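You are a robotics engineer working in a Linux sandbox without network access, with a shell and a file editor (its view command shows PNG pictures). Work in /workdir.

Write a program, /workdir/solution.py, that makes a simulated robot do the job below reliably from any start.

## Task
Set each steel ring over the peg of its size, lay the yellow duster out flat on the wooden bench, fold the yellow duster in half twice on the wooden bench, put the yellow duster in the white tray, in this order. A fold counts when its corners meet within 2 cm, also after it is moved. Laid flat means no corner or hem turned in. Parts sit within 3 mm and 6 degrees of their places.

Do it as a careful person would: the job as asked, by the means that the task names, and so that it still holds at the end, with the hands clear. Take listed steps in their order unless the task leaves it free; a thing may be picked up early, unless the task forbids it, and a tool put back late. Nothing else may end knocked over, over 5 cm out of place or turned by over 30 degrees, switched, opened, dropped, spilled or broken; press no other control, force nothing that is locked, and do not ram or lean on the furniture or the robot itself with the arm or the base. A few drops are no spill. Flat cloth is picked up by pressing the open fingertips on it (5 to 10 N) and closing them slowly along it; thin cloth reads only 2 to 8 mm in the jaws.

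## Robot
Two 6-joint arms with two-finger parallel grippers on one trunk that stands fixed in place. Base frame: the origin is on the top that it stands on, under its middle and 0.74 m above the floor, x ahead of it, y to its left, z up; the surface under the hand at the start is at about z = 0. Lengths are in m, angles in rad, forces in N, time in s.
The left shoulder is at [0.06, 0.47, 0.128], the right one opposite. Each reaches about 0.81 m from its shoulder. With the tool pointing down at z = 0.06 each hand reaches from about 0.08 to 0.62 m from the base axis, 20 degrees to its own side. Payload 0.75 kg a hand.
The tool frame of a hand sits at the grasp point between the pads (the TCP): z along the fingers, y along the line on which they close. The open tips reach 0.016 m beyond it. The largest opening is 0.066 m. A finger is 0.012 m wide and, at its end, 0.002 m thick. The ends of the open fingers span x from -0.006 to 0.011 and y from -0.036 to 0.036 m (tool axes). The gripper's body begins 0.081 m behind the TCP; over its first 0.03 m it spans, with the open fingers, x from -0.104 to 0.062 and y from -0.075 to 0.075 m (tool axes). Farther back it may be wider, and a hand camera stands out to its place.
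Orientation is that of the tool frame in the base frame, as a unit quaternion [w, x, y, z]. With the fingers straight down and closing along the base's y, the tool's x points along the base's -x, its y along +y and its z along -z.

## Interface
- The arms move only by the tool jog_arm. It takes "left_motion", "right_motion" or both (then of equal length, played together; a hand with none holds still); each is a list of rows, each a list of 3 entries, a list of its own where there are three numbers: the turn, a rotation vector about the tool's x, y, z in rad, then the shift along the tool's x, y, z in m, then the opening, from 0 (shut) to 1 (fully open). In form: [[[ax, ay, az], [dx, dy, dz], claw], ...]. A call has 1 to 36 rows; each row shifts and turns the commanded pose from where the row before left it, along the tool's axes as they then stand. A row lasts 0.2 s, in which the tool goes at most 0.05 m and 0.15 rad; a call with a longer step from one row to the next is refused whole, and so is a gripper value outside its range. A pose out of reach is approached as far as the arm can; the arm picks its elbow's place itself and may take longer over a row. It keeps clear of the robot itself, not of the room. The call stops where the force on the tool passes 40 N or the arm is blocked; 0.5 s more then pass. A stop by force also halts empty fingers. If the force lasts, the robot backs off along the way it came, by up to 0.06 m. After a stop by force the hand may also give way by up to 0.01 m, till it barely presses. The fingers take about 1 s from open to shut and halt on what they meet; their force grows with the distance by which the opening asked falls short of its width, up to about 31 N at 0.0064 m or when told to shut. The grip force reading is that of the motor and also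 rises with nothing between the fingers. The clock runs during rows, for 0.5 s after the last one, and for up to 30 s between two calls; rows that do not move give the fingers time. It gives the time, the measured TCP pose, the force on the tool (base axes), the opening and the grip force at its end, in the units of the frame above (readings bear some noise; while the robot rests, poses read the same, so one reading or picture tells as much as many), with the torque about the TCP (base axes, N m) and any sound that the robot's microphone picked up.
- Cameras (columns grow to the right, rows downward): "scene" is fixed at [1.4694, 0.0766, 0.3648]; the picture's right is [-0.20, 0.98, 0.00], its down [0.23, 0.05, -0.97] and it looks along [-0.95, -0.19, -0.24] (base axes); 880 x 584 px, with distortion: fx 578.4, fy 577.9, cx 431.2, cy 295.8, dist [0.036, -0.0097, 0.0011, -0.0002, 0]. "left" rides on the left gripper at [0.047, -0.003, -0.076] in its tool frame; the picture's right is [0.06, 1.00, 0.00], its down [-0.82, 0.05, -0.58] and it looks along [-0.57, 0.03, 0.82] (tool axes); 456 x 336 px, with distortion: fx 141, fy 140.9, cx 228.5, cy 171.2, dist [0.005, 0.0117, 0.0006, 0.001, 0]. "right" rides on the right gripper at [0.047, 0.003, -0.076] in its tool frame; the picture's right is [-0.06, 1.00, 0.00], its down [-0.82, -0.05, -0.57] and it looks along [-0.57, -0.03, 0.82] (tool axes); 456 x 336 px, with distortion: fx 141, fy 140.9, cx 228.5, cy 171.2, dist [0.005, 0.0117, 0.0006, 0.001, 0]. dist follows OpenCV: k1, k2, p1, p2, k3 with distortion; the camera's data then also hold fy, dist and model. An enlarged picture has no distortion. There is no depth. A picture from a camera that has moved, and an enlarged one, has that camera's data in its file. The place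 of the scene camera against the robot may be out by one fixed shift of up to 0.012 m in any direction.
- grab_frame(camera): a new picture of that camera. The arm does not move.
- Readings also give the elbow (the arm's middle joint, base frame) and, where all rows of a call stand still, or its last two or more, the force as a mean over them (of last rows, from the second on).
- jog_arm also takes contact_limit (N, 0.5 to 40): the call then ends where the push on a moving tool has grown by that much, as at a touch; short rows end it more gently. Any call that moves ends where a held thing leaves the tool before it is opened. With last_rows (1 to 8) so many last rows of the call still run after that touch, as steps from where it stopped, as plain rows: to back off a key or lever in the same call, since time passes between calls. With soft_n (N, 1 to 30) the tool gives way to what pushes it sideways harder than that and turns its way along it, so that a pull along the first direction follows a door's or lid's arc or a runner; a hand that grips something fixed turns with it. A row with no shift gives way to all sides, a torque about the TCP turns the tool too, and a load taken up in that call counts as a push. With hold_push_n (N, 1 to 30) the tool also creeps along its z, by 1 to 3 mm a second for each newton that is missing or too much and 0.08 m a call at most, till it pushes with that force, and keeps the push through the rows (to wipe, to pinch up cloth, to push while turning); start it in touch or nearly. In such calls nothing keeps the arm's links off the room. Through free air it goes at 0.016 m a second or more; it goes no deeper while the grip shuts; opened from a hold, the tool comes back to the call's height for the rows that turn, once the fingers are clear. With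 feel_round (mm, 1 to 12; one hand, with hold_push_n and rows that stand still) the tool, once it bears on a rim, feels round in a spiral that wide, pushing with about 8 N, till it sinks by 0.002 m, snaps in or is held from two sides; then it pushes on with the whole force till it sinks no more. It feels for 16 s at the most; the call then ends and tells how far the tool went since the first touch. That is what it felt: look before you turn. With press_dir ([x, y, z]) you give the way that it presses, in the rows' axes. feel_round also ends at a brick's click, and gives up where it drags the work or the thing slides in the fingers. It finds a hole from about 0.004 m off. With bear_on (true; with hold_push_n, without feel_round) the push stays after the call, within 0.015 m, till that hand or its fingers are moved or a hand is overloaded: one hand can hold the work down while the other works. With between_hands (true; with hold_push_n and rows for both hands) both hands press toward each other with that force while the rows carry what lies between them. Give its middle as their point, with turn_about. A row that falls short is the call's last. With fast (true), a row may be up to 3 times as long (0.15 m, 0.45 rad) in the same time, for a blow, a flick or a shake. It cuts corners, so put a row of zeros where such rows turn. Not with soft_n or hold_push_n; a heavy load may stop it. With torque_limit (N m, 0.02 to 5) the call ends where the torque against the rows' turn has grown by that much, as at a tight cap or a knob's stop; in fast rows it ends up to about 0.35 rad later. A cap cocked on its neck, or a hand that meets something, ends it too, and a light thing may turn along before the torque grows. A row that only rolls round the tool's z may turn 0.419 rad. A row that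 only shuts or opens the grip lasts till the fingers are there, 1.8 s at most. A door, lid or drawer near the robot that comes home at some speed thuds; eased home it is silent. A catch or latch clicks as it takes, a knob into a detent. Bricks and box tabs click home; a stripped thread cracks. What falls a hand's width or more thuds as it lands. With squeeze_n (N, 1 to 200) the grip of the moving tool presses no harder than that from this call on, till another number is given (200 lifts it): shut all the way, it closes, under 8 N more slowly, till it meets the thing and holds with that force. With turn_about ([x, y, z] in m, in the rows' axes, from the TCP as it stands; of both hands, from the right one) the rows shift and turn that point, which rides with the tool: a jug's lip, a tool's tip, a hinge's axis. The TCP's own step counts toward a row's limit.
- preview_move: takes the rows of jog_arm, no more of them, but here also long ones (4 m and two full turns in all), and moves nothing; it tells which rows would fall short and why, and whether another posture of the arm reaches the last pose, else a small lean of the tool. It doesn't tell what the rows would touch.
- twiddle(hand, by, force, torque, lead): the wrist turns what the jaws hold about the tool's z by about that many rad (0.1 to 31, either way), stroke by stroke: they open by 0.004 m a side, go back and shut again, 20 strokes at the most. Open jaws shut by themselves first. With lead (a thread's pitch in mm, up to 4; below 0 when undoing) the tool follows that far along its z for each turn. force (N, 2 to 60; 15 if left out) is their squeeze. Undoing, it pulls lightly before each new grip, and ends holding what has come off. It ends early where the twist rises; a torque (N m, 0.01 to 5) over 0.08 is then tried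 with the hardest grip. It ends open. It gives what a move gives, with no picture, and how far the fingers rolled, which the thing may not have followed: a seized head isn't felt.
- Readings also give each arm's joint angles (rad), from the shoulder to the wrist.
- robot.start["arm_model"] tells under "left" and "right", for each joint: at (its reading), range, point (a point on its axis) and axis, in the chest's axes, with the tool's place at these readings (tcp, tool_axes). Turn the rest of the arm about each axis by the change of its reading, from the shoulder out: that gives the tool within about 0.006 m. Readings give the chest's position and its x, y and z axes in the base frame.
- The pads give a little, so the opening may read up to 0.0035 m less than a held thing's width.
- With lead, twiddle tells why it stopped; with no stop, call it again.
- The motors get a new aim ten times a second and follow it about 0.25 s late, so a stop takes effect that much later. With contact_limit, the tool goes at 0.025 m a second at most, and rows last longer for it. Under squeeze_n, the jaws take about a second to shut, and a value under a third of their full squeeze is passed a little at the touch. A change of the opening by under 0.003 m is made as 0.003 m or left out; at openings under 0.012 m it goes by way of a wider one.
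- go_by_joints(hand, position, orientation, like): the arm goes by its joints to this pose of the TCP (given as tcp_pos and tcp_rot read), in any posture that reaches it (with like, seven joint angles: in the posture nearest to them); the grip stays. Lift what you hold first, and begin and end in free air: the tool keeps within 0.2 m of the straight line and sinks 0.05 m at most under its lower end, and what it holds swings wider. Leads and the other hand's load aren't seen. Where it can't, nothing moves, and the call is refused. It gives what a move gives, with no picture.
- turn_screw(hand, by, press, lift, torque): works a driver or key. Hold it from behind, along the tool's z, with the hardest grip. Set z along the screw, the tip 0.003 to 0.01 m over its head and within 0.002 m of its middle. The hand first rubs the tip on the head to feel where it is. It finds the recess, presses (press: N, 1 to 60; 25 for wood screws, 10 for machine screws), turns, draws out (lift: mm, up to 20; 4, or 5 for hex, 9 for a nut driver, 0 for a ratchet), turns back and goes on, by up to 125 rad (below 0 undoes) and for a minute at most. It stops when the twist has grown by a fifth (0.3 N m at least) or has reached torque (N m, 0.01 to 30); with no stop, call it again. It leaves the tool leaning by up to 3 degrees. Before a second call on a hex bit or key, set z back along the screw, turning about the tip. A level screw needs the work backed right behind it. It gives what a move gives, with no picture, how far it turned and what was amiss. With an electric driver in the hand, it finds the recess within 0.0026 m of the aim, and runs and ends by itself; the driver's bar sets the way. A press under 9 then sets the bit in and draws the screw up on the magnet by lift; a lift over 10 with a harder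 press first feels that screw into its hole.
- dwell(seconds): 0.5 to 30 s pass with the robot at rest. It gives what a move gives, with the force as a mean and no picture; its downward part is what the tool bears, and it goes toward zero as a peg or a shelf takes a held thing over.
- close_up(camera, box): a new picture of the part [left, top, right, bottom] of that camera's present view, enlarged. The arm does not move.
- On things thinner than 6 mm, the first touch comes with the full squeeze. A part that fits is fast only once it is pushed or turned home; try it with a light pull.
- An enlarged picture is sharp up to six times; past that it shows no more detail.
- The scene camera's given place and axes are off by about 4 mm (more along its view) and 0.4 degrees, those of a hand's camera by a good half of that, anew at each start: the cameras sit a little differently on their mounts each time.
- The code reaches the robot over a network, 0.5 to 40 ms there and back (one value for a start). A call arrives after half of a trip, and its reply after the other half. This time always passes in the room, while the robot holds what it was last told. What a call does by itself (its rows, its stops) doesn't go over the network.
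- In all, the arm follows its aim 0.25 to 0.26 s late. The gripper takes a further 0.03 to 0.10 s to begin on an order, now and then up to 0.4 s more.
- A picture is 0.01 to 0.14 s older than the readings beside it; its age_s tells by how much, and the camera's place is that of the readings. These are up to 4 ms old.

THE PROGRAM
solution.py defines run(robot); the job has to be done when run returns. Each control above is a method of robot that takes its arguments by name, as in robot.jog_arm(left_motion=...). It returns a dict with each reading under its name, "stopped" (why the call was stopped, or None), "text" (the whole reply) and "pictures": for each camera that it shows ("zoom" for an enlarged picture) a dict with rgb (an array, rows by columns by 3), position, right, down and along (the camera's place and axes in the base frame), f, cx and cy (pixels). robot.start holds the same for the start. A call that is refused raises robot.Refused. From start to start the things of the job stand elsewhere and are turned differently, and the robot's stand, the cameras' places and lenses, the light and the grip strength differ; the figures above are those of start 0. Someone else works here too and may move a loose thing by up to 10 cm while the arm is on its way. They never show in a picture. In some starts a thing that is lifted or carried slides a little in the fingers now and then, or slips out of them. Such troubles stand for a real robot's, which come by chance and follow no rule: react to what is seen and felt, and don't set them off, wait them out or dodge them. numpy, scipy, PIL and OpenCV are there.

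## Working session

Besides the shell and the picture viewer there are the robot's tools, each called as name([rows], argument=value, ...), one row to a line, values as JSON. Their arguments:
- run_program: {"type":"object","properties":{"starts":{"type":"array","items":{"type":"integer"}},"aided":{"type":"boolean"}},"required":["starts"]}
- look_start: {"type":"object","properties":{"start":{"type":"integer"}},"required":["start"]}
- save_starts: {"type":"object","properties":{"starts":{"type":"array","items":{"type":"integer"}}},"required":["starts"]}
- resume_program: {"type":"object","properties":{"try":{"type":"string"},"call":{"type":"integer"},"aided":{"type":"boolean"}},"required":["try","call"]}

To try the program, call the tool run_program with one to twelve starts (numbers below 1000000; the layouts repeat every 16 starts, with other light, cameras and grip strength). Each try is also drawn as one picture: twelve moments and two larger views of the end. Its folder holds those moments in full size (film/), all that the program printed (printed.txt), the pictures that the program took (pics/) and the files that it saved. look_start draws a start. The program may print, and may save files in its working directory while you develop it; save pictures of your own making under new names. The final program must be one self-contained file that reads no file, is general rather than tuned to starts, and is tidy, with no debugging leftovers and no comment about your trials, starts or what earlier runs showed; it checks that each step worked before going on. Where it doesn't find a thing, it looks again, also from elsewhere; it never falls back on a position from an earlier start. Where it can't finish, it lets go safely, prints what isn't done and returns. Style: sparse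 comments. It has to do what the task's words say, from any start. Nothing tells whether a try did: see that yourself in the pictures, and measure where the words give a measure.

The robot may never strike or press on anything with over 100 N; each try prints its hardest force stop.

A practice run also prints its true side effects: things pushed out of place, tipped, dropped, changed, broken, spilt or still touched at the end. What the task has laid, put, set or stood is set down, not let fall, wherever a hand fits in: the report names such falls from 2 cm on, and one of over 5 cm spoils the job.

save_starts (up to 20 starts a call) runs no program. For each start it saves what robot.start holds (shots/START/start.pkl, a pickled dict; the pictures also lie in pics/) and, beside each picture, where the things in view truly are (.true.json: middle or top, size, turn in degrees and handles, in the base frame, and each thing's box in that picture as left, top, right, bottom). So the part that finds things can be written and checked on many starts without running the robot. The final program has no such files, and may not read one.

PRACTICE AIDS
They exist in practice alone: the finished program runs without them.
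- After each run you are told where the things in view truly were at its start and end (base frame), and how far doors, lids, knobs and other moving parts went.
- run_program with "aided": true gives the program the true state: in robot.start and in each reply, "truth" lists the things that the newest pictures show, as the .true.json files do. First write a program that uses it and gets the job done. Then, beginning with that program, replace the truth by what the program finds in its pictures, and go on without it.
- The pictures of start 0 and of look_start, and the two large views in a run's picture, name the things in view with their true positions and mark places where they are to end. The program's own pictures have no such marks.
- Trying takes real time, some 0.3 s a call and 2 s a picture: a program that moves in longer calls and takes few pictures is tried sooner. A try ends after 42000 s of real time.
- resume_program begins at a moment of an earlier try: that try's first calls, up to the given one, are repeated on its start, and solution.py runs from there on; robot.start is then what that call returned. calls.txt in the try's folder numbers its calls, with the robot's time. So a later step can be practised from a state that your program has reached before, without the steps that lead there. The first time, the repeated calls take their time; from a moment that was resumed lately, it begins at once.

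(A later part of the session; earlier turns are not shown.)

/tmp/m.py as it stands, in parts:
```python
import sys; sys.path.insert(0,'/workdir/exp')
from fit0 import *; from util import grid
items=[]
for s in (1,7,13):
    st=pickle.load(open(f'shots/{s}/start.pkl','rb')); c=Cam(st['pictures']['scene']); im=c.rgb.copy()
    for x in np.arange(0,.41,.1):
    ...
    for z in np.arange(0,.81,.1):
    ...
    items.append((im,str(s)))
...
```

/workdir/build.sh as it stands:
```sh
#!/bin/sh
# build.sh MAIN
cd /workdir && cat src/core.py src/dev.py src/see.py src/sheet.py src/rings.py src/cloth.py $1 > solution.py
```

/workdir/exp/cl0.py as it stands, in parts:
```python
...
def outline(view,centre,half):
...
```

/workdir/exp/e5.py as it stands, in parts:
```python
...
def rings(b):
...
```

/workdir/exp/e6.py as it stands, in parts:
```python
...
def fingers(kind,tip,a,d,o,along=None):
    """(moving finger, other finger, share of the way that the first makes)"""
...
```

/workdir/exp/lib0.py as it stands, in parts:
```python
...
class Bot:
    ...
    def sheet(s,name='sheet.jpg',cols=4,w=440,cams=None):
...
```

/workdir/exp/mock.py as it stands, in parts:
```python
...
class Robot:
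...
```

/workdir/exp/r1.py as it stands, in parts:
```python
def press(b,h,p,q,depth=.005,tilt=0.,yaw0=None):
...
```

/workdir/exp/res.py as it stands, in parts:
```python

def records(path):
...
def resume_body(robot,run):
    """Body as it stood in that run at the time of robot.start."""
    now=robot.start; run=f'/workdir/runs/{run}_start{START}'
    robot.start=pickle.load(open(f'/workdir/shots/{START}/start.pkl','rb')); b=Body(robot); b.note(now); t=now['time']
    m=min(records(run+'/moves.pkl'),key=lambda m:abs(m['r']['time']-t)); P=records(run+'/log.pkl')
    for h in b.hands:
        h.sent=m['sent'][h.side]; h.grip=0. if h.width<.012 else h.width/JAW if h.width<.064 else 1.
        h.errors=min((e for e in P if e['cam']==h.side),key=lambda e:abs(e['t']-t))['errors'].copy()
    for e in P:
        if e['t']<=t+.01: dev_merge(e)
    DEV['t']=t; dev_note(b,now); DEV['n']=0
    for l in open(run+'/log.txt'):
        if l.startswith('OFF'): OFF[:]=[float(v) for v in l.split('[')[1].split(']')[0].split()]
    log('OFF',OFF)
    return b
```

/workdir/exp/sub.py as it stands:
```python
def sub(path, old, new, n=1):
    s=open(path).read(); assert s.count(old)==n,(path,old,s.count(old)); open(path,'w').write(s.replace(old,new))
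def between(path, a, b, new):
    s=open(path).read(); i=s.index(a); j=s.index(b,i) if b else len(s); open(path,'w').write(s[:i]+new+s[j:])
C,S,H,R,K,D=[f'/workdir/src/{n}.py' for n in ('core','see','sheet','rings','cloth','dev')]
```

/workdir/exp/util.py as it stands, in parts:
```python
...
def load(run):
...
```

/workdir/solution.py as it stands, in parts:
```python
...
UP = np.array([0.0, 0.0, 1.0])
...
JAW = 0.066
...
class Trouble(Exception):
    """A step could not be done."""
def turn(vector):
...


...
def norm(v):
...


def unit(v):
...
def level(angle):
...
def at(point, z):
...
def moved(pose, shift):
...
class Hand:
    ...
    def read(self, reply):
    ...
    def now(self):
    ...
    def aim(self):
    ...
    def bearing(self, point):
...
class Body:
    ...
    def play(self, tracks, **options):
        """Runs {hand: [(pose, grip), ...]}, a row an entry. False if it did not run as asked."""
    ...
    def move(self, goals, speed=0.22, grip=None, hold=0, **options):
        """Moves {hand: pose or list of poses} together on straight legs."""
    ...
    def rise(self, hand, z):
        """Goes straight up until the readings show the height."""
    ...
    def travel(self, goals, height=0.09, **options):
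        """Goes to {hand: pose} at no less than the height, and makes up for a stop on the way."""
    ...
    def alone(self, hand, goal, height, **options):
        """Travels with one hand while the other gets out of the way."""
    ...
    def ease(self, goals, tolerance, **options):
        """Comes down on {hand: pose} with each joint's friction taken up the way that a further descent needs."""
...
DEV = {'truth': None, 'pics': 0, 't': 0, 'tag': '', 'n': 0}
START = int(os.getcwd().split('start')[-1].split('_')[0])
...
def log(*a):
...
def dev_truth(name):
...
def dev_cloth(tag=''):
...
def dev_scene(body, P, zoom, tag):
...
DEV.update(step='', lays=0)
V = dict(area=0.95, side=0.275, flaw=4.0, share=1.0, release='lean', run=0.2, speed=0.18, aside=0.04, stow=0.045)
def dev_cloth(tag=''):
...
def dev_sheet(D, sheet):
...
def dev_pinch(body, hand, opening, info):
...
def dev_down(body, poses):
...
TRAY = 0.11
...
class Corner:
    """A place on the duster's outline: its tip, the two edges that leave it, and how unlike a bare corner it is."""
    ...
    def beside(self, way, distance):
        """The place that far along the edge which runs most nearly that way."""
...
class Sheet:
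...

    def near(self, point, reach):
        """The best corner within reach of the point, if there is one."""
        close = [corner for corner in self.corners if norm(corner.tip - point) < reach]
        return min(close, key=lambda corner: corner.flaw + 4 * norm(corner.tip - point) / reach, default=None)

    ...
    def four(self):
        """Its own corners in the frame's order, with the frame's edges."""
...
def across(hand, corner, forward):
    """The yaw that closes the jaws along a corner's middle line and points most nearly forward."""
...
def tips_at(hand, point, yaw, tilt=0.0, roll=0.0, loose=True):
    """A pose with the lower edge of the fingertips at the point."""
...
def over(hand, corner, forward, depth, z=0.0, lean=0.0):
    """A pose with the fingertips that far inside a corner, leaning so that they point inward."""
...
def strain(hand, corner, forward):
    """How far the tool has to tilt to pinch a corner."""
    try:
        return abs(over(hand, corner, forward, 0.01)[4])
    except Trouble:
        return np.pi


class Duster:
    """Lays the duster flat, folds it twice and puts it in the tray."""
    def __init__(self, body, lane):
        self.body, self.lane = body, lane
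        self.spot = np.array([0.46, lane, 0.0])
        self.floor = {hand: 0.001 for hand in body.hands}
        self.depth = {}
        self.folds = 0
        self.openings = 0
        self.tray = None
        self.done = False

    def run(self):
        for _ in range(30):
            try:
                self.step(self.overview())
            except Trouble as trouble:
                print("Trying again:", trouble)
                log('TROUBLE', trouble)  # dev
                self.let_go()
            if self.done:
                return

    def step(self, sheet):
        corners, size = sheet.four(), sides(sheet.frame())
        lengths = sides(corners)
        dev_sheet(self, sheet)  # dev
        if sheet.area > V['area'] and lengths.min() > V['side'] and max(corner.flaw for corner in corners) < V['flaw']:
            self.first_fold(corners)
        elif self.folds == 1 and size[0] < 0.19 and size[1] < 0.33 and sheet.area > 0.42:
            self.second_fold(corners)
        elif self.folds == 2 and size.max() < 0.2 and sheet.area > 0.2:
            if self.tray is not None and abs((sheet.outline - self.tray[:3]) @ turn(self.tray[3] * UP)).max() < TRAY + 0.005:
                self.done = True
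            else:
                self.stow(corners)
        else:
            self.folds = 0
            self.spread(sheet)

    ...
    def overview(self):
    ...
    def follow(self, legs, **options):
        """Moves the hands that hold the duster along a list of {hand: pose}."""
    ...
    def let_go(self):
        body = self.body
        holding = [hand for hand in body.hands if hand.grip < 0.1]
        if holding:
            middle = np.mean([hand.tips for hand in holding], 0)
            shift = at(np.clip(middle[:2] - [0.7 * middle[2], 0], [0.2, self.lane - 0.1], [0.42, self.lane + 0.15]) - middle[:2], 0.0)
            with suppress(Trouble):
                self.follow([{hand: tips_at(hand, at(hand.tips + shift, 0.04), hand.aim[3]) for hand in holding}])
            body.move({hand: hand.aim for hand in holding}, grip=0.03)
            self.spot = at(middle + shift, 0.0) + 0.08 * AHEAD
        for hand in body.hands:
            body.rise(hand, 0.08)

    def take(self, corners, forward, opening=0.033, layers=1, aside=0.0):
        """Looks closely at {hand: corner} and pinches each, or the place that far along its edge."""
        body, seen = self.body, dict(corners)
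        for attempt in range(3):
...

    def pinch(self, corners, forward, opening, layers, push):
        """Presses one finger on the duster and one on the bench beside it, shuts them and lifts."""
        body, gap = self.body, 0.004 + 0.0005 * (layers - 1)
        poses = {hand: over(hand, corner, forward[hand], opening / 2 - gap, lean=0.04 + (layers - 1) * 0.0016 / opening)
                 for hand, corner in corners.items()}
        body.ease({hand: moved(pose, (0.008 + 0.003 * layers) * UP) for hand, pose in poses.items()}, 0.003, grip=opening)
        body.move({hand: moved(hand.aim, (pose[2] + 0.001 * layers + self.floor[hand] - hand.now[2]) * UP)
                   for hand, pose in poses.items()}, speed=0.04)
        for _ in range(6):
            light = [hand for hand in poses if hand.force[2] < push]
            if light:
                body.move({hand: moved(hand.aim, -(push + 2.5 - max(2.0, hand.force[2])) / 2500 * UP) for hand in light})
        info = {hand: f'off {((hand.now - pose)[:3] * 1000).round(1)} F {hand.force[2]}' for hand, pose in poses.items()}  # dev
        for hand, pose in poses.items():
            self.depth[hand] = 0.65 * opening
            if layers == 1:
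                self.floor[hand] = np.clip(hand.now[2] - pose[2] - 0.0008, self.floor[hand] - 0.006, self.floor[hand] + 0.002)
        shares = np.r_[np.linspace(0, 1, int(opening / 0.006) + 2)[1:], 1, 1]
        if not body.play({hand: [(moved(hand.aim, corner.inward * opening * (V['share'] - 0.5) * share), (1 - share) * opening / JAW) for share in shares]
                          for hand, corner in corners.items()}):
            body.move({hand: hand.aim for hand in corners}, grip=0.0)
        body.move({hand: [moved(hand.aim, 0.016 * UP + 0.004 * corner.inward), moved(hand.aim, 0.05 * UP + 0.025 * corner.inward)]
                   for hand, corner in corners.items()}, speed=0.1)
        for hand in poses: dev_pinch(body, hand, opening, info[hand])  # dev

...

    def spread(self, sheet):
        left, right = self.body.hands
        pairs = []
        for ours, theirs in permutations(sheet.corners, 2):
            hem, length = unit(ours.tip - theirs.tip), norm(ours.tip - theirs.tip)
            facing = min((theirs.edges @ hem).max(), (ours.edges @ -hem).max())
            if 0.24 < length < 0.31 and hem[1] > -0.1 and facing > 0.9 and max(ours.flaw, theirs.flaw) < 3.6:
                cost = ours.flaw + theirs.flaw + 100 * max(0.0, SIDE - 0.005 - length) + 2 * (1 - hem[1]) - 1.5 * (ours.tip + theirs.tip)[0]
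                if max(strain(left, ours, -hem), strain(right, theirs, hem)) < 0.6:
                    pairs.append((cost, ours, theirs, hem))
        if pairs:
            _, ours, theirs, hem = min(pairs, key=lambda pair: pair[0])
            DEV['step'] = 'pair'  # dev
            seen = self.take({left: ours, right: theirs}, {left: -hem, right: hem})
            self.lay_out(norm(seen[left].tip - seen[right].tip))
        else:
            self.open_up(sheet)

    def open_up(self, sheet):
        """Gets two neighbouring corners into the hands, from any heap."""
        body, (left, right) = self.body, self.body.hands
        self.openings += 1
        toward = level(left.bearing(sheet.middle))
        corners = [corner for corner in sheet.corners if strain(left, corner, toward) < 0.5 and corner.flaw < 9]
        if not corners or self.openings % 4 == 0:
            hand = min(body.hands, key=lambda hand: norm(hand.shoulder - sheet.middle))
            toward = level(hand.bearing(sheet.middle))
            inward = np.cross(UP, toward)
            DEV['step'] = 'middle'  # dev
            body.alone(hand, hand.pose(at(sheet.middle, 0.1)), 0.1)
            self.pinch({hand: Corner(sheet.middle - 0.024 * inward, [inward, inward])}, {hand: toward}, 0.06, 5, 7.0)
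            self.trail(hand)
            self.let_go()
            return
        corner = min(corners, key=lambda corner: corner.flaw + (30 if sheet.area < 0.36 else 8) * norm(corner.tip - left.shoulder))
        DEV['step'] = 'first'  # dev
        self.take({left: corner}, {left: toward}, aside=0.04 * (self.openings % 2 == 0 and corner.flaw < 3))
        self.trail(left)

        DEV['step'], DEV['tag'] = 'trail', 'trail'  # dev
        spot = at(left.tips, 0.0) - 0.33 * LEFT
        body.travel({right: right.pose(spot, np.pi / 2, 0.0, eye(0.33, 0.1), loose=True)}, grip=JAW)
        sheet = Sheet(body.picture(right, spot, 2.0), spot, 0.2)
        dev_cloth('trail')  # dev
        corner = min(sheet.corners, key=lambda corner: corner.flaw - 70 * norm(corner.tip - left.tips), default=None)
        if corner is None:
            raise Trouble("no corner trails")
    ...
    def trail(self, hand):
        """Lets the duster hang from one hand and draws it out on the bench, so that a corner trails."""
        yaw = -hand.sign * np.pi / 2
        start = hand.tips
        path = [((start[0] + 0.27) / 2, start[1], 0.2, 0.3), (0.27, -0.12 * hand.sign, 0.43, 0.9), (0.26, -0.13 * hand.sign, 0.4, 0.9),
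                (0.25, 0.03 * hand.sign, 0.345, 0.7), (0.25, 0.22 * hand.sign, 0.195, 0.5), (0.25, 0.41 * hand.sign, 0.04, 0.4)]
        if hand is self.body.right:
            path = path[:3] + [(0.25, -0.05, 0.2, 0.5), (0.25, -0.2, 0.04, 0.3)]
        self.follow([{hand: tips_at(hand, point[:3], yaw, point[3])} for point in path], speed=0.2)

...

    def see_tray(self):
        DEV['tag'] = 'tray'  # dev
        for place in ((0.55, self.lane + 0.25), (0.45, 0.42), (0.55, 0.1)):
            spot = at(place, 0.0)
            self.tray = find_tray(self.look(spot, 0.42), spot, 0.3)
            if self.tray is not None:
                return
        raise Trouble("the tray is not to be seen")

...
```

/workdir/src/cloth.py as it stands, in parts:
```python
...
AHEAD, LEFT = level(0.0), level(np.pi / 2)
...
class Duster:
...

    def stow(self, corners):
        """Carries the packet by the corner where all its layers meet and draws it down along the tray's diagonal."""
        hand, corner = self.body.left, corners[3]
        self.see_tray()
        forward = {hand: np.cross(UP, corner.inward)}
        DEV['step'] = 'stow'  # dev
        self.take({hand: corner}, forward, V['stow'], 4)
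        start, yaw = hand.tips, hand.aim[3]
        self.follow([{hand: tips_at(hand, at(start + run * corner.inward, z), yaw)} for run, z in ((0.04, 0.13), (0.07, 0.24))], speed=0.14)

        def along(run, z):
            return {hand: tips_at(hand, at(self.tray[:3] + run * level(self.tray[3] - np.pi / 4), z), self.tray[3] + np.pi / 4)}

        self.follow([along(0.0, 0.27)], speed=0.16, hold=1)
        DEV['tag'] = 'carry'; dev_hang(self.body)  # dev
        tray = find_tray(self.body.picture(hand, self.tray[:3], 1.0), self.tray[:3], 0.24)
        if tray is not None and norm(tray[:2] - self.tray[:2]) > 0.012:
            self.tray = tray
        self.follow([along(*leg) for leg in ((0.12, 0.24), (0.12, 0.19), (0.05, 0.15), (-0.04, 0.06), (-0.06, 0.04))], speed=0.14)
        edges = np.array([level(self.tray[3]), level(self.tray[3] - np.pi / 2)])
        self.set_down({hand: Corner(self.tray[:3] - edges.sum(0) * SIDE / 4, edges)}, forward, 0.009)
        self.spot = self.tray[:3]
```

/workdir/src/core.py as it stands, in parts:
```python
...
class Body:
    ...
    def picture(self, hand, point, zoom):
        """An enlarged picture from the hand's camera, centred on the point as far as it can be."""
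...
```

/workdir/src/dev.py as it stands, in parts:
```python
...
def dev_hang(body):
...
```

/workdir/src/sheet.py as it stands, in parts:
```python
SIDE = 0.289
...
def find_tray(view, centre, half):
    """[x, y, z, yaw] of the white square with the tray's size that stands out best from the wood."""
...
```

View /tmp/a.png

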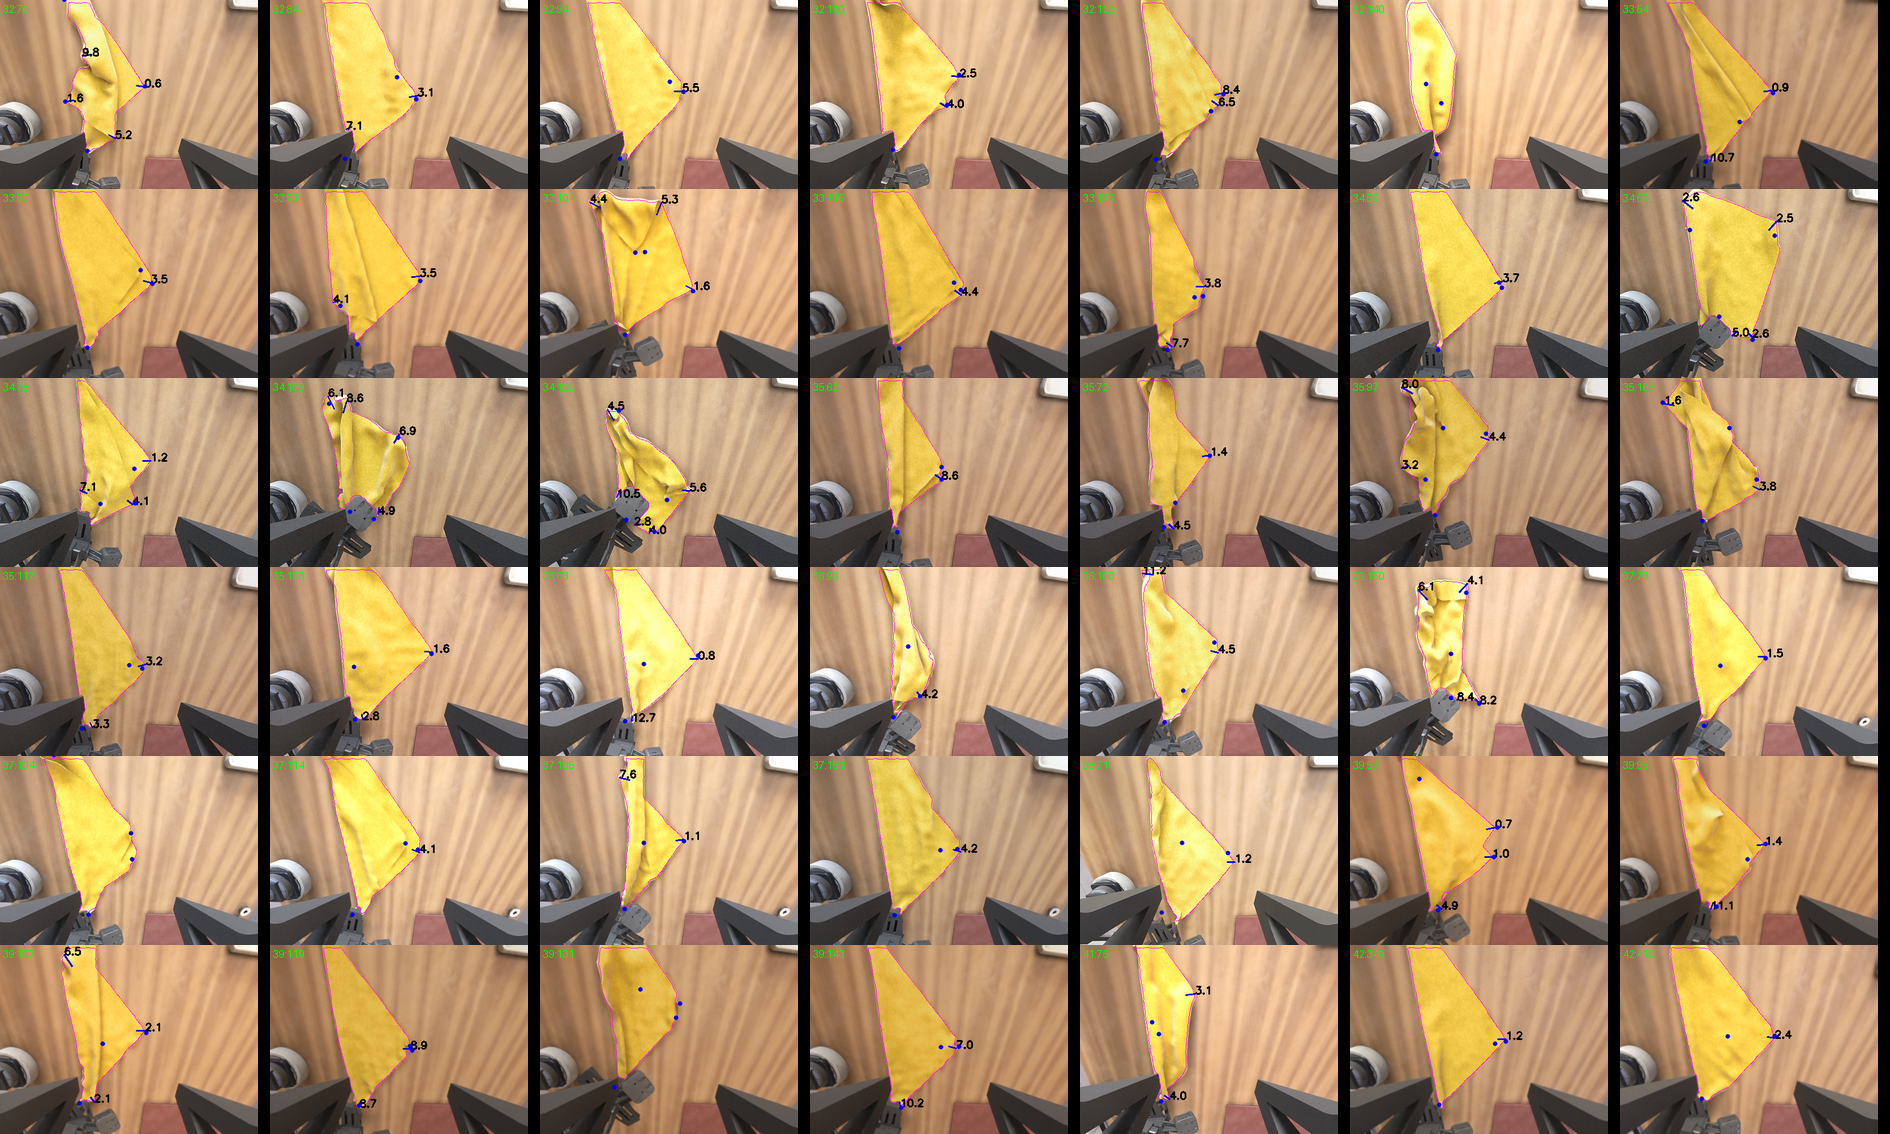

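```bash
cd /workdir && cat > /tmp/e.py <<'E'
exec(open('/workdir/exp/sub.py').read())
sub(K,'''    """How far the tool has to tilt to pinch a corner."""
    try:
        return abs(over(hand, corner, forward, 0.01)[4])
    except Trouble:
        return np.pi
''','''    """How far the tool has to tilt to pinch a corner."""
    with suppress(Trouble):
        if norm((corner.tip - hand.shoulder)[:2]) > 0.21:
            return abs(over(hand, corner, forward, 0.01)[4])
    return np.pi
''')
sub(K,'''        self.openings = 0
''','''        self.failures = 0
''')
sub(K,'''                self.step(self.overview())
            except Trouble as trouble:
''','''                self.step(self.overview())
                self.failures = 0
            except Trouble as trouble:
                self.failures += 1
''')
sub(K,'''        for hand in body.hands:
            body.rise(hand, 0.08)
''','''        for hand in body.hands:
            body.rise(hand, 0.08)
        if body.right.aim[1] > -0.3:
            with suppress(Trouble):
                body.travel({body.right: body.right.rest}, grip=JAW)
''')
between(K,'    def pinch(self','    def spread(self','''    def press(self, poses, opening, layers, push):
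        """Sets the open fingertips down at {hand: pose} until they push that hard."""
        body = self.body
        body.ease({hand: moved(pose, (0.008 + 0.003 * layers) * UP) for hand, pose in poses.items()}, 0.003, grip=opening)
        body.move({hand: moved(hand.aim, (pose[2] + 0.001 * layers + self.floor[hand] - hand.now[2]) * UP)
                   for hand, pose in poses.items()}, speed=0.04)
        for _ in range(6):
            light = [hand for hand in poses if hand.force[2] < push]
            if light:
                body.move({hand: moved(hand.aim, -(push + 2.5 - max(2.0, hand.force[2])) / 2500 * UP) for hand in light})
        DEV['info'] = {hand: f'off {((hand.now - pose)[:3] * 1000).round(1)} F {hand.force[2]}' for hand, pose in poses.items()}  # dev

    def shut(self, shifts, opening):
        """Shuts the jaws slowly while each hand of {hand: shift} goes that way."""
        shares = np.r_[np.linspace(0, 1, int(opening / 0.006) + 2)[1:], 1, 1]
        if not self.body.play({hand: [(moved(hand.aim, shift * share), (1 - share) * opening / JAW) for share in shares]
                               for hand, shift in shifts.items()}):
            self.body.move({hand: hand.aim for hand in shifts}, grip=0.0)

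    def pinch(self, corners, forward, opening, layers, push):
        """Presses one finger on the duster and one on the bench beside it, shuts them and lifts."""
        gap = 0.004 + 0.0005 * (layers - 1)
        poses = {hand: over(hand, corner, forward[hand], opening / 2 - gap, lean=0.04 + (layers - 1) * 0.0016 / opening)
                 for hand, corner in corners.items()}
        self.press(poses, opening, layers, push)
        for hand, pose in poses.items():
            self.depth[hand] = 0.65 * opening
            if layers == 1:
                self.floor[hand] = np.clip(hand.now[2] - pose[2] - 0.0008, self.floor[hand] - 0.006, self.floor[hand] + 0.002)
        self.shut({hand: corner.inward * opening * (V['share'] - 0.5) for hand, corner in corners.items()}, opening)
        self.body.move({hand: [moved(hand.aim, 0.016 * UP + 0.004 * corner.inward), moved(hand.aim, 0.05 * UP + 0.025 * corner.inward)]
                        for hand, corner in corners.items()}, speed=0.1)
        for hand in poses: dev_pinch(self.body, hand, opening, DEV['info'][hand])  # dev

    def gather(self, hand, point, yaw, opening=JAW, push=8.0):
        """Pinches up all that lies under the open fingers."""
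        pose = tips_at(hand, point, yaw, loose=False)
        self.body.alone(hand, moved(pose, 0.06 * UP), 0.1)
        self.press({hand: pose}, opening, 4, push)
        self.shut({hand: np.zeros(3)}, opening)
        self.body.shift(hand, 0.06 * UP, speed=0.08)
        dev_pinch(self.body, hand, opening, DEV['info'][hand])  # dev
        if hand.width < 0.0008:
            raise Trouble("the duster cannot be pinched there")

    def set_down(self, corners, forward, z):
        """Lays the held tips at {hand: corner} and strokes them outward."""
        body = self.body
        lift, end, opening = V['release']
        poses = {hand: over(hand, corner, forward[hand], self.depth[hand], z + lift + self.floor[hand]) for hand, corner in corners.items()}
        self.follow([{hand: moved(pose, 0.012 * UP) for hand, pose in poses.items()}], speed=0.12)
        self.follow([{hand: moved(pose, (hand.aim - hand.now)[:3]) for hand, pose in poses.items()}], speed=0.08)
        dev_down(body, poses)  # dev
        body.move({hand: hand.aim for hand in poses}, grip=opening + max(hand.width for hand in poses) - 0.0015)
        body.move({hand: [moved(hand.aim, z * UP - run * corner.inward) for run, z in ((0.018, end - lift), (0.04, end - lift), (0.045, 0.04))]
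                   for hand, corner in corners.items()}, speed=0.08)

''')
sub(K,'        if pairs:\n','        if pairs and self.failures < 2:\n')
between(K,'        self.openings += 1',"        self.trail(left)",'''        toward = level(left.bearing(sheet.middle))
        corners = [corner for corner in sheet.corners if strain(left, corner, toward) < 0.5 and corner.flaw < 9]
        if not corners or self.failures % 3 == 2 or self.in_tray(sheet.outline, 0.03).any():
            point = sheet.deepest()
            hand = min(body.hands, key=lambda hand: abs(norm(hand.shoulder - point) - 0.35))
            DEV['step'] = 'middle'  # dev
            self.gather(hand, point, hand.bearing(point), 0.055)
            if self.in_tray(sheet.outline, 0.03).any():
                self.follow([{hand: tips_at(hand, at(point, 0.33), hand.aim[3])}])
            self.trail(hand)
            self.let_go()
            return
        corner = min(corners, key=lambda corner: corner.flaw + (30 if sheet.area < 0.36 else 8) * norm(corner.tip - left.shoulder))
        DEV['step'] = 'first'  # dev
        aside = corner.flaw < 4 and sheet.area > 0.36 and not self.failures
        self.take({left: corner}, {left: toward}, *((0.045, 1, 0.055) if aside else (0.036, 1)))
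''')
sub(K,'(0.25, 0.03 * hand.sign, 0.345, 0.7), (0.25, 0.22 * hand.sign, 0.195, 0.5), (0.25, 0.41 * hand.sign, 0.04, 0.4)]','(0.25, 0.02 * hand.sign, 0.34, 0.7), (0.25, 0.2 * hand.sign, 0.19, 0.5), (0.25, 0.38 * hand.sign, 0.04, 0.4)]')
sub(K,'''    def see_tray(self):''','''    def in_tray(self, points, margin):
        if self.tray is None:
            return np.zeros(len(points), bool)
        return abs((points - self.tray[:3]) @ turn(self.tray[3] * UP)).max(1) < TRAY + margin

    def see_tray(self):''')
sub(K,"if self.tray is not None and abs((sheet.outline - self.tray[:3]) @ turn(self.tray[3] * UP)).max() < TRAY + 0.005:","if self.in_tray(sheet.outline, 0.005).all():")
sub(H,'''    def near(self, point, reach):''','''    def deepest(self):
        """The place farthest inside the outline."""
        return at(self.places.reshape(-1, 3)[cv2.distanceTransform(self.cloth, cv2.DIST_L2, 5).argmax()], 0.0)

    def near(self, point, reach):''')
sub(D,"release='lean'","release=(0.012, 0.012, 0.014)")
sub('/workdir/exp/res.py',"shots/{START}/","shots/{START%16}/")
sub('/workdir/exp/res.py',"    for l in open(run+'/log.txt'):\n        if l.startswith('OFF'): OFF[:]=[float(v) for v in l.split('[')[1].split(']')[0].split()]\n    log('OFF',OFF)\n","")
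E
python3 /tmp/e.py && cat > exp/stows.py <<'E'

def spread_of():
    c = np.array(dev_truth('yellow duster')['own_corners']); return norm(c[:, None] - c).max()
def stow_top(D, corners, spot, diagonal=False, opening=JAW, push=8.0):
    """both fingers on top"""
    hand, body = D.body.left, D.body
    tips = np.array([c.tip for c in corners]); way = unit(tips[3] + tips[2] - tips[0] - tips[1])
    if diagonal == 1: way = corners[3].inward
    if diagonal == 2: way = np.cross(UP, way)
    point = tips.mean(0) if diagonal != 1 else corners[3].tip + 0.055 * way
    yaw = across(hand, Corner(point, [way, way]), level(hand.bearing(point)))
    D.gather(hand, point, yaw, opening, push); dev_scene(body, hand.tips, 5, 'hang'); dev_cloth('hang')
    goal = spot + point - tips.mean(0)
    D.follow([{hand: tips_at(hand, at(p, z), yaw, loose=False)} for p, z in ((point, 0.11), (goal, 0.11), (goal, 0.03))], speed=0.14)
    pose = tips_at(hand, at(goal, 0.008 + D.floor[hand]), yaw, loose=False)
    D.follow([{hand: moved(pose, (hand.aim - hand.now)[:3])}], speed=0.06); dev_down(body, {hand: pose})
    body.play({hand: [(hand.aim, g) for g in np.linspace(hand.width / JAW, 1, 9)[1:]]})
    body.shift(hand, 0.05 * UP, speed=0.1)
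def stow_side(D, corners, spot, k=0, opening=0.05, lean=0.5):
    """k=0: nested fold side; k=3: hems; k=4: the corner"""
    hand, body = D.body.left, D.body
    if k == 4: corner, aside = corners[3], 0.0; forward = np.cross(UP, corner.inward)
    else: corner, aside = corners[k], 0.072; forward = unit(corners[k ^ 1].tip - corner.tip)
    seen = D.take({hand: corner}, {hand: forward}, opening, 4, aside)[hand].beside(forward, aside)
    u, start = seen.inward, hand.tips; L = 0.145 if k < 4 else 0.205; d = D.depth[hand]
    def P(p, z, lean): return {hand: over(hand, Corner(p, seen.edges), forward, 0.0, z, lean)}
    D.follow([P(start + 0.04 * u, 0.12, 0), P(start + 0.05 * u, L + 0.03, 0)], speed=0.14); dev_scene(body, hand.tips - 0.07 * UP, 4, 'hang'); dev_cloth('hang')
    end = spot - u * (L / 2 - d); h = L - d
    D.follow([P(end + (h + 0.02) * u, h + 0.035, lean), P(end + (h - 0.03) * u, h - 0.005, lean), P(end + 0.03 * u, 0.05, lean / 2)], speed=0.12)
    D.set_down({hand: Corner(spot - u * L / 2, seen.edges)}, {hand: forward}, 0.006)
def stow_trials(D, trials):
    for name, f, kw in trials:
        D.folds = 2; sheet = D.overview(); dev_sheet(D, sheet); log('SPREAD', round(spread_of() * 1000)); dev_scene(D.body, sheet.middle, 5, 'packet')
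        if f is None or spread_of() > 0.04 or dev_truth('yellow duster')['lies_open'] < 0.22: return
        DEV['step'] = name; log('STOW', name, kw); spot = np.array([0.3, D.lane + 0.08, 0.0])
        try: f(D, sheet.four(), spot, **kw); D.spot = spot
        except Trouble as t: log('TROUBLE', t); D.let_go()
END = ('end', None, {})
E
cat > exp/r4.py <<'E'
def run(robot):
    b=resume_body(robot,'016'); D=Duster(b,.085); D.spot=np.array([.215,.17,0]); V['share']=1.0
    try: stow_trials(D,[('top',stow_top,{}),('spine',stow_side,dict(k=0)),('topx',stow_top,dict(diagonal=2)),('topd',stow_top,dict(diagonal=1)),('corner',stow_side,dict(k=4,opening=.062)),END])
    except Exception: log(traceback.format_exc()); print(traceback.format_exc()[-300:])
E
cat exp/res.py exp/stows.py exp/r4.py > /tmp/m.py; ./build.sh /tmp/m.py
cat > exp/mockres.py <<'E'
"""python3 exp/mockres.py RUN START CALL: smoke test of a resumed program"""
import sys,os,pickle,importlib.util,numpy as np
sys.path.insert(0,'/workdir/exp'); import mock
run,n,call=sys.argv[1],int(sys.argv[2]),int(sys.argv[3]); t=float(open(f'/workdir/runs/{run}_start{n}/calls.txt').read().split('\n')[call-1].split()[1])
d=f'/tmp/mock/000_start{n}'; os.system(f'rm -rf {d}'); os.makedirs(d); os.chdir(d)
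sp=importlib.util.spec_from_file_location('sol','/workdir/solution.py'); m=importlib.util.module_from_spec(sp); sp.loader.exec_module(m)
M=min(m.records(f'/workdir/runs/{run}_start{n}/moves.pkl'),key=lambda x:abs(x['r']['time']-t)); r=mock.Robot(n); base=r.start; r.t=t
for h in r.p: r.p[h],r.R[h]=M['sent'][h]
for x in r.rings.values(): x['centre']=[.5,-.3,.033]
r.state=9; r.cloth=np.array([[.23,.1,0],[.375,.1,0],[.375,.245,0],[.23,.245,0]]); r.T['yellow duster'].update(own_corners=[[.2,.2,0]]*4,lies_open=.25)
class W:
    Refused=mock.Refused; start=dict(M['r'])
    def __getattr__(s,k): return getattr(r,k)
m.run(W()); print('sim s',round(r.t-t),'calls',r.calls,'pics',r.pics)
E
python3 exp/mockres.py 016 39 306; grep -E "^(STOW|TROUBLE|PINCH|SPREAD|Trace)" /tmp/mock/000_start39/log.txt | cut -c1-150
```

```text
sim s 114 calls 100 pics 29
SPREAD 0
STOW top {}
PINCH top left 66 off [ 0.   0.  -1.8] F 12.0 w 2.0 OK
SPREAD 0
STOW spine {'k': 0}
PINCH spine left 50 off [ 0.   0.  -0.6] F 12.0 w 2.0 OK
SPREAD 0
STOW topx {'diagonal': 2}
PINCH topx left 66 off [ 0.   0.  -1.8] F 12.0 w 2.0 OK
SPREAD 0
STOW topd {'diagonal': 1}
PINCH topd left 66 off [ 0.   0.  -1.8] F 12.0 w 2.0 OK
SPREAD 0
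STOW corner {'k': 4, 'opening': 0.062}
PINCH corner left 62 off [ 0.   0.  -3.4] F 12.0 w 2.0 OK
SPREAD 0
```

resume_program(try="runs/016_start39", call=306, aided=true)

```text
start 39: the program ran to its end; ended at 460 s after 63 calls; force stops 0; side effects: none; picture: runs/017_start39/film.png
truly, at the start (base frame, m): eight millimetre setting ring middle [0.464, -0.198, 0.017], turned -150.0 degrees; twelve millimetre setting ring middle [0.688, -0.231, 0.017], turned -68.0 degrees; sixteen millimetre setting ring middle [0.542, -0.191, 0.017], turned -29.0 degrees; twenty millimetre setting ring middle [0.38, -0.135, 0.017], turned -128.0 degrees; twenty-four millimetre setting ring middle [0.466, -0.077, 0.007], turned 33.0 degrees; thirty millimetre setting ring middle [0.664, -0.139, 0.017], turned -76.0 degrees; yellow duster middle [0.492, 0.07, 0.018], its own corners [[0.483, -0.016, 0.001], [0.403, 0.088, 0.002], [0.43, 0.113, 0.012], [0.552, 0.102, 0.003]], 24% lying open; wooden bench top [0.335, -0.05, 0.0], turned 90.0 degrees; white tray top [0.593, 0.354, 0.003], turned 88.0 degrees; blue t-shirt middle [0.338, -0.522, 0.044], its own corners (two of the hem, then the upper outer ends) [[0.33, -0.428, 0.003], [0.356, -0.532, 0.002], [0.209, -0.441, 0.012], [0.397, -0.453, 0.001]], the middle of its top edge [0.306, -0.632, 0.005], 12% lying open; duster tray middle [0.593, 0.354, 0.011], turned 88.0 degrees; ring stand middle [0.53, -0.3, 0.027], turned 90.0 degrees
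truly, at the end (base frame, m): eight millimetre setting ring middle [0.664, -0.299, 0.033], turned -164.0 degrees; twelve millimetre setting ring middle [0.623, -0.3, 0.033], turned -73.0 degrees; sixteen millimetre setting ring middle [0.578, -0.299, 0.033], turned -39.0 degrees; twenty millimetre setting ring middle [0.527, -0.299, 0.033], turned -159.0 degrees; twenty-four millimetre setting ring middle [0.472, -0.3, 0.033], turned -8.0 degrees; thirty millimetre setting ring middle [0.41, -0.299, 0.033], turned -79.0 degrees; yellow duster middle [0.288, 0.17, 0.012], its own corners [[0.257, 0.242, 0.001], [0.225, 0.193, 0.021], [0.277, 0.231, 0.001], [0.275, 0.236, 0.001]], 20% lying open; wooden bench top [0.335, -0.05, 0.0], turned 90.0 degrees; white tray top [0.593, 0.354, 0.003], turned 88.0 degrees; blue t-shirt middle [0.338, -0.522, 0.044], its own corners (two of the hem, then the upper outer ends) [[0.33, -0.428, 0.003], [0.356, -0.532, 0.002], [0.209, -0.441, 0.012], [0.397, -0.453, 0.001]], the middle of its top edge [0.306, -0.632, 0.005], 12% lying open; ring stand middle [0.529, -0.3, 0.027], turned 90.0 degrees; red kit board middle [0.53, -0.22, 0.008], turned 90.0 degrees; duster tray middle [0.593, 0.354, 0.011], turned 88.0 degrees
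```

```bash
cd /workdir; grep -E "^(STOW|TROUBLE|PINCH|SPREAD|Trace|DUSTER|SHEET|DOWN)" runs/017_start39/log.txt | cut -c1-170; python3 exp/util.py 5 380 '^(packet|hang|down|up|over)' runs/017_start39
```

```text
SHEET t=355 folds 2 area 0.264 True box [154. 153.] sides [155. 151. 142. 151.] flaws [2.0, 1.2, 1.4, 2.8] all [(140, 91, 2.0), (295, 99, 1.2), (282, 249, 1.4), (140, 242
DUSTER sheet open 0.26 top 0.018 own [[145, 241, 2], [149, 232, 18], [146, 227, 1], [143, 222, 2]] sides [19 18  6 19] diag [14 20]
SPREAD 20
STOW top {}
PINCH top left 66 off [ 1.7 -0.3  0.8] F 9.5 w 3.6 OK
DUSTER hang open 0.13 top 0.073 own [[150, 213, 1], [155, 205, 11], [153, 199, 1], [150, 195, 3]] sides [14 12  5 18] diag [14 14]
DOWN top left [ 0.1 -0.4  1.2] [-0.4 -0.7  4.9] w 3.6
DUSTER down top open 0.15 top 0.045 own [[242, 224, 1], [240, 209, 11], [256, 204, 1], [254, 213, 1]] sides [18 20  9 16] diag [24 18]
SHEET t=398 folds 2 area 0.217 True box [152. 136.] sides [139. 115. 118. 132.] flaws [5.4, 0.9, 6.1, 4.7] all [(239, 118, 5.4), (377, 130, 0.9), (353, 243, 6.1), (235, 2
DUSTER sheet open 0.22 top 0.037 own [[234, 250, 1], [230, 233, 9], [246, 225, 1], [246, 239, 1]] sides [19 20 14 16] diag [28 19]
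SPREAD 28
STOW spine {'k': 0}
PINCH spine left 50 off [ 2.  -0.5  1.5] F 6.7 w 4.6 OK
DUSTER hang open 0.1 top 0.189 own [[239, 255, 62], [231, 258, 89], [241, 244, 63], [241, 245, 61]] sides [28 31  2 10] diag [11 32]
DOWN spine left [ 0.2 -1.2  3.2] [ 2.6 -6.  -0.9] w 4.6
DUSTER down spine open 0.21 top 0.042 own [[240, 226, 11], [233, 203, 15], [242, 219, 1], [242, 225, 2]] sides [24 23  6  9] diag [12 27]
SHEET t=425 folds 2 area 0.234 True box [151. 158.] sides [128. 126. 138. 162.] flaws [1.8, 2.6, 1.8, 4.0] all [(243, 66, 1.8), (370, 86, 2.6), (374, 212, 1.8), (237, 228
DUSTER sheet open 0.23 top 0.031 own [[241, 227, 9], [233, 199, 14], [242, 220, 1], [242, 226, 4]] sides [30 26  7  5] diag [11 30]
SPREAD 30
STOW topx {'diagonal': 2}
PINCH topx left 66 off [-0.6  2.4  0.3] F 9.1 w 4.1 OK
DUSTER hang open 0.15 top 0.075 own [[268, 235, 9], [264, 208, 10], [271, 230, 1], [270, 234, 2]] sides [27 25  4  7] diag [10 28]
DOWN topx left [0.5 0.  0.3] [ 0.7 -0.5  2.5] w 4.1
DUSTER down topx open 0.15 top 0.046 own [[268, 237, 1], [257, 183, 25], [291, 232, 1], [288, 236, 1]] sides [60 64  5 20] diag [24 66]
SHEET t=460 folds 2 area 0.200 True box [132. 155.] sides [114. 131. 108. 153.] flaws [2.3, 2.8, 3.6, 3.7] all [(236, 91, 2.3), (350, 102, 2.8), (349, 233, 3.6), (242, 24
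DUSTER sheet open 0.2 top 0.033 own [[257, 242, 1], [225, 193, 21], [277, 231, 1], [275, 236, 1]] sides [62 67  5 19] diag [23 69]
SPREAD 69
```

View /tmp/a.png

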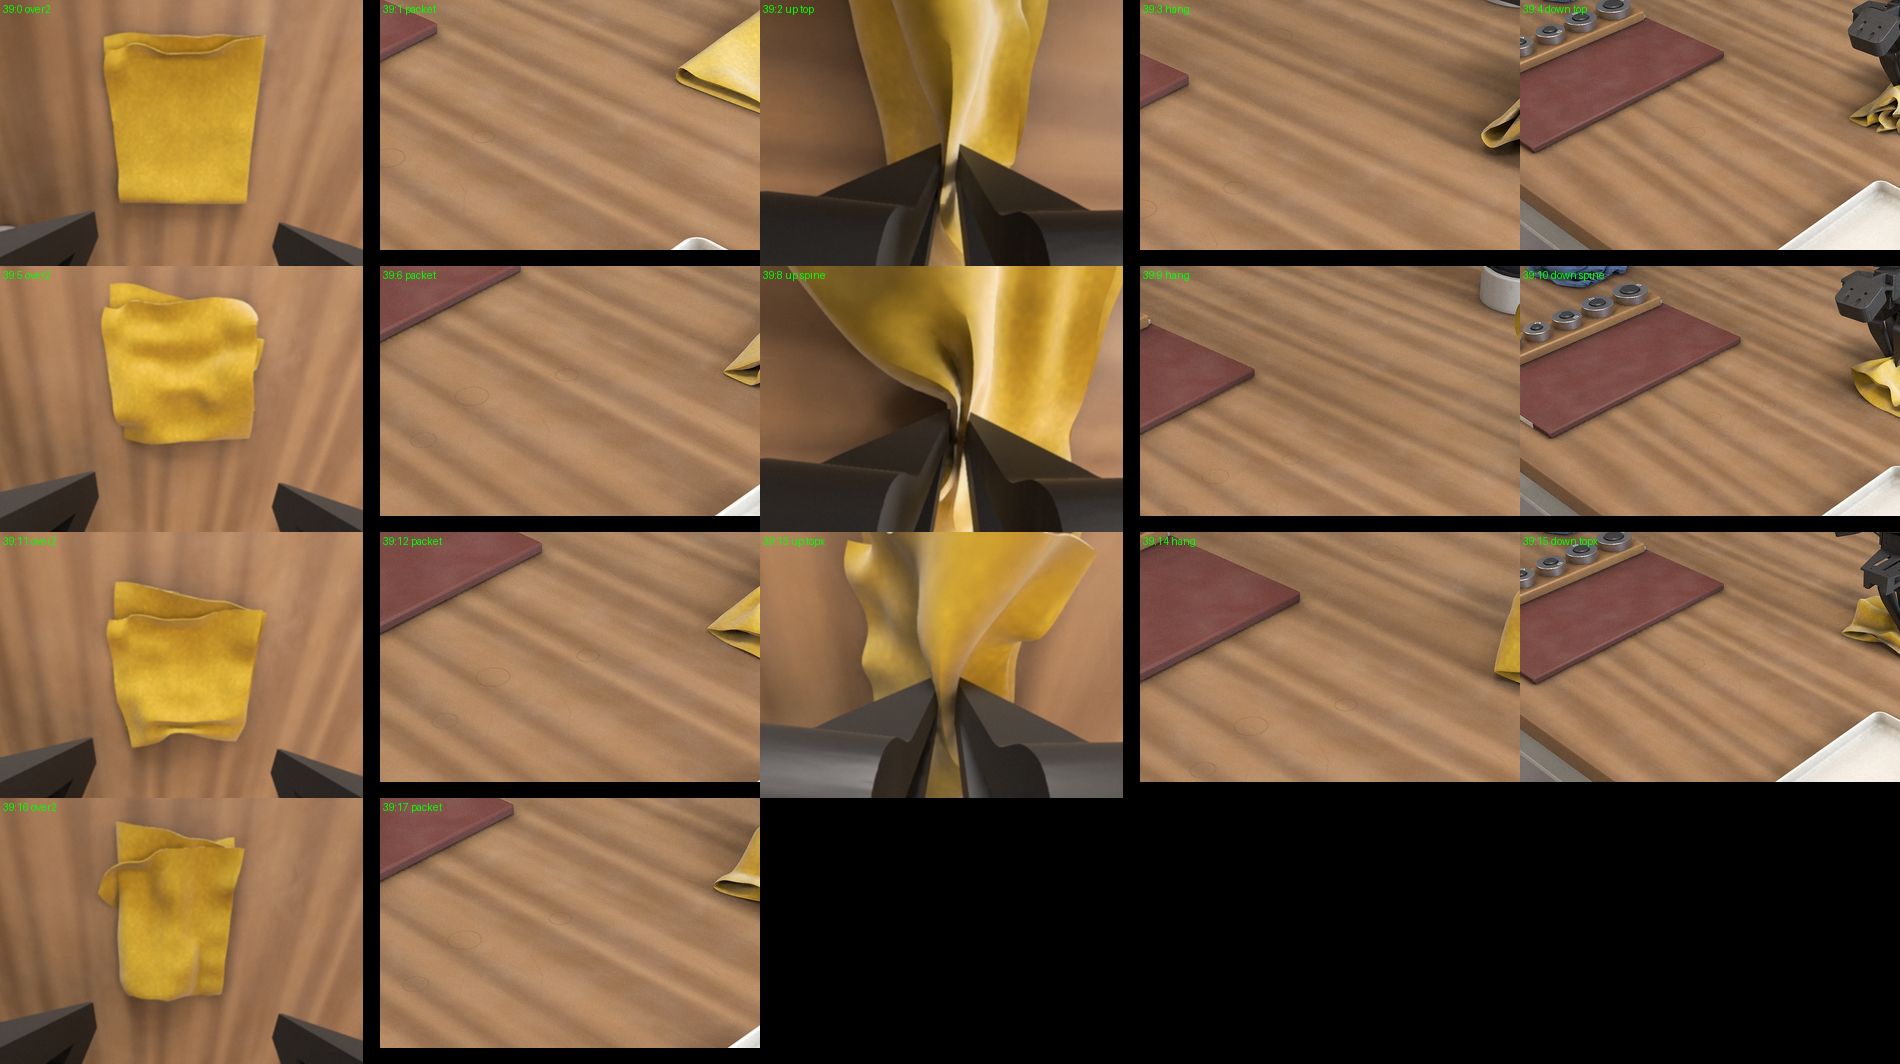

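```bash
cd /workdir
cat > /tmp/e.py <<'E'
exec(open('/workdir/exp/sub.py').read())
between(K,'    def set_down(self','    def spread(self','''    def set_down(self, corners, forward, z):
        """Brings the held tips low over {hand: corner}, lets them unbend and strokes them outward."""
        body = self.body
        lift, lean, end = V['release']
        poses = {hand: over(hand, corner, forward[hand], self.depth[hand] + (0.55 - 0.5 * lean) * lift, z + lift + self.floor[hand], lean)
                 for hand, corner in corners.items()}
        self.follow([{hand: moved(pose, 0.012 * UP) for hand, pose in poses.items()}], speed=0.12)
        self.follow([{hand: moved(pose, (hand.aim - hand.now)[:3]) for hand, pose in poses.items()}], speed=0.08)
        dev_down(body, poses)  # dev
        body.move({hand: hand.aim for hand in poses}, grip=0.0125 + max(hand.width for hand in poses))
        body.move({hand: [moved(hand.aim, z * UP - run * corner.inward) for run, z in ((0.02, end - lift), (0.04, end - lift), (0.04, 0.04))]
                   for hand, corner in corners.items()}, speed=0.08)

''')
between(K,'    def stow(self',None,'''    def stow(self, corners):
        """Carries the packet by the side where its folds nest and draws it down in the tray toward the robot."""
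        hand = self.body.left
        self.see_tray()
        forward = unit(corners[1].tip - corners[0].tip)
        DEV['step'] = 'stow'  # dev
        self.take({hand: corners[0]}, {hand: forward}, V['stow'], 4, SIDE / 4)
        start, yaw = hand.tips, hand.aim[3]
        inward, length = np.cross(UP, forward), SIDE / 2 - self.depth[hand]
        self.follow([{hand: tips_at(hand, at(start + run * inward, z), yaw)} for run, z in ((0.04, 0.12), (0.05, 0.19))], speed=0.14)

        def spine(run):
            inward = level(self.tray[3] + np.pi / 2 * np.round((hand.bearing(self.tray) - self.tray[3]) / (np.pi / 2)))
            return Corner(self.tray[:3] + (run + 0.008 - SIDE / 4) * inward, [inward, inward])

        def along(run, z, lean):
            return {hand: over(hand, spine(run), -LEFT, self.depth[hand], z, lean)}

        self.follow([along(0.0, 0.2, 0.5)], speed=0.16, hold=1)
        DEV['tag'] = 'carry'; dev_hang(self.body)  # dev
        tray = find_tray(self.body.picture(hand, self.tray[:3], 1.0), self.tray[:3], 0.24)
        if tray is not None and norm(tray[:2] - self.tray[:2]) > 0.012:
            self.tray = tray
        self.follow([along(length, length + 0.06, 0.6), along(length, length + 0.02, 0.6), along(length - 0.04, length - 0.01, 0.6),
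                     along(0.03, 0.055, 0.5)], speed=0.12)
        self.set_down({hand: spine(0.0)}, {hand: -LEFT}, 0.007)
        self.spot = self.tray[:3]
''')
sub(D,"release=(0.012, 0.012, 0.014)","release=(0.02, 0.5, 0.016)")
sub('/workdir/exp/res.py',"robot.start=pickle.load(open(f'/workdir/shots/{START%16}/start.pkl','rb'))","robot.start=pickle.load(open(f'/workdir/shots/{START}/start.pkl','rb'))")
E
python3 /tmp/e.py && cat > exp/r4.py <<'E'
def run(robot):
    b=resume_body(robot,'016'); D=Duster(b,.085); D.spot=np.array([.215,.17,0]); V.update(share=1.0,stow=.042)
    try: stow_trials(D,[('stow',lambda D,c,s:(D.stow(c),s.__setitem__(slice(None),D.spot)),{}),END])
    except Exception: log(traceback.format_exc()); print(traceback.format_exc()[-300:])
E
cat exp/res.py exp/stows.py exp/r4.py > /tmp/m.py; ./build.sh /tmp/m.py
```

```text
(no output)
```

save_starts(starts=[39])

```text
shots/39: start.pkl, pics/000_scene.true.json, pics/000_right.true.json, pics/000_left.true.json
```

```bash
cd /workdir && python3 exp/mockres.py 016 39 306; grep -E "^(STOW|TROUBLE|PINCH|SPREAD|Trace|DOWN)" /tmp/mock/000_start39/log.txt | cut -c1-150; grep " L " /tmp/mock/000_start39/log.txt | tail -9 | cut -c1-80
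```

```text
sim s 36 calls 32 pics 12
SPREAD 0
STOW stow {}
PINCH stow left 42 off [ 0.   0.  -0.6] F 12.0 w 2.0 OK
DOWN stow left [ 0.  0. -0.] [0 0 0] w 2.0
SPREAD 0
  [1s t=375.0 #17] L [0.529, 0.341, 0.214, -1.571, -0.0, 0.5] e [0.0, 0.0, 0.0][
  [1s t=378.1 #20] L [0.559, 0.341, 0.069, -1.571, -0.0, 0.5] e [0.0, 0.0, 0.0][
  [1s t=379.0 #21] L [0.535, 0.341, 0.054, -1.571, -0.0, 0.5] e [0.0, 0.0, 0.0][
  [1s t=379.7 #22] L [0.535, 0.341, 0.042, -1.571, -0.0, 0.5] e [-0.0, 0.0, -0.0
  [1s t=380.4 #24] L [0.535, 0.341, 0.042, -1.571, -0.0, 0.5] e [0.0, 0.0, -0.0]
  [1s t=382.3 #25] L [0.495, 0.341, 0.082, -1.571, -0.0, 0.5] e [0.0, 0.0, 0.0][
  [1s t=384.2 #26] L [0.555, 0.34, 0.241, -1.571, 0.019, 0.078] e [0.0, 0.0, 0.0
  [1s t=387.1 #28] L [0.3, 0.094, 0.241, -1.571, -0.0, -0.0] e [0.0, -0.0, 0.0][
  [1s t=389.2 #30] L [0.25, 0.212, 0.415, -1.571, 0.099, 0.068] e [0.0, 0.0, -0.
```

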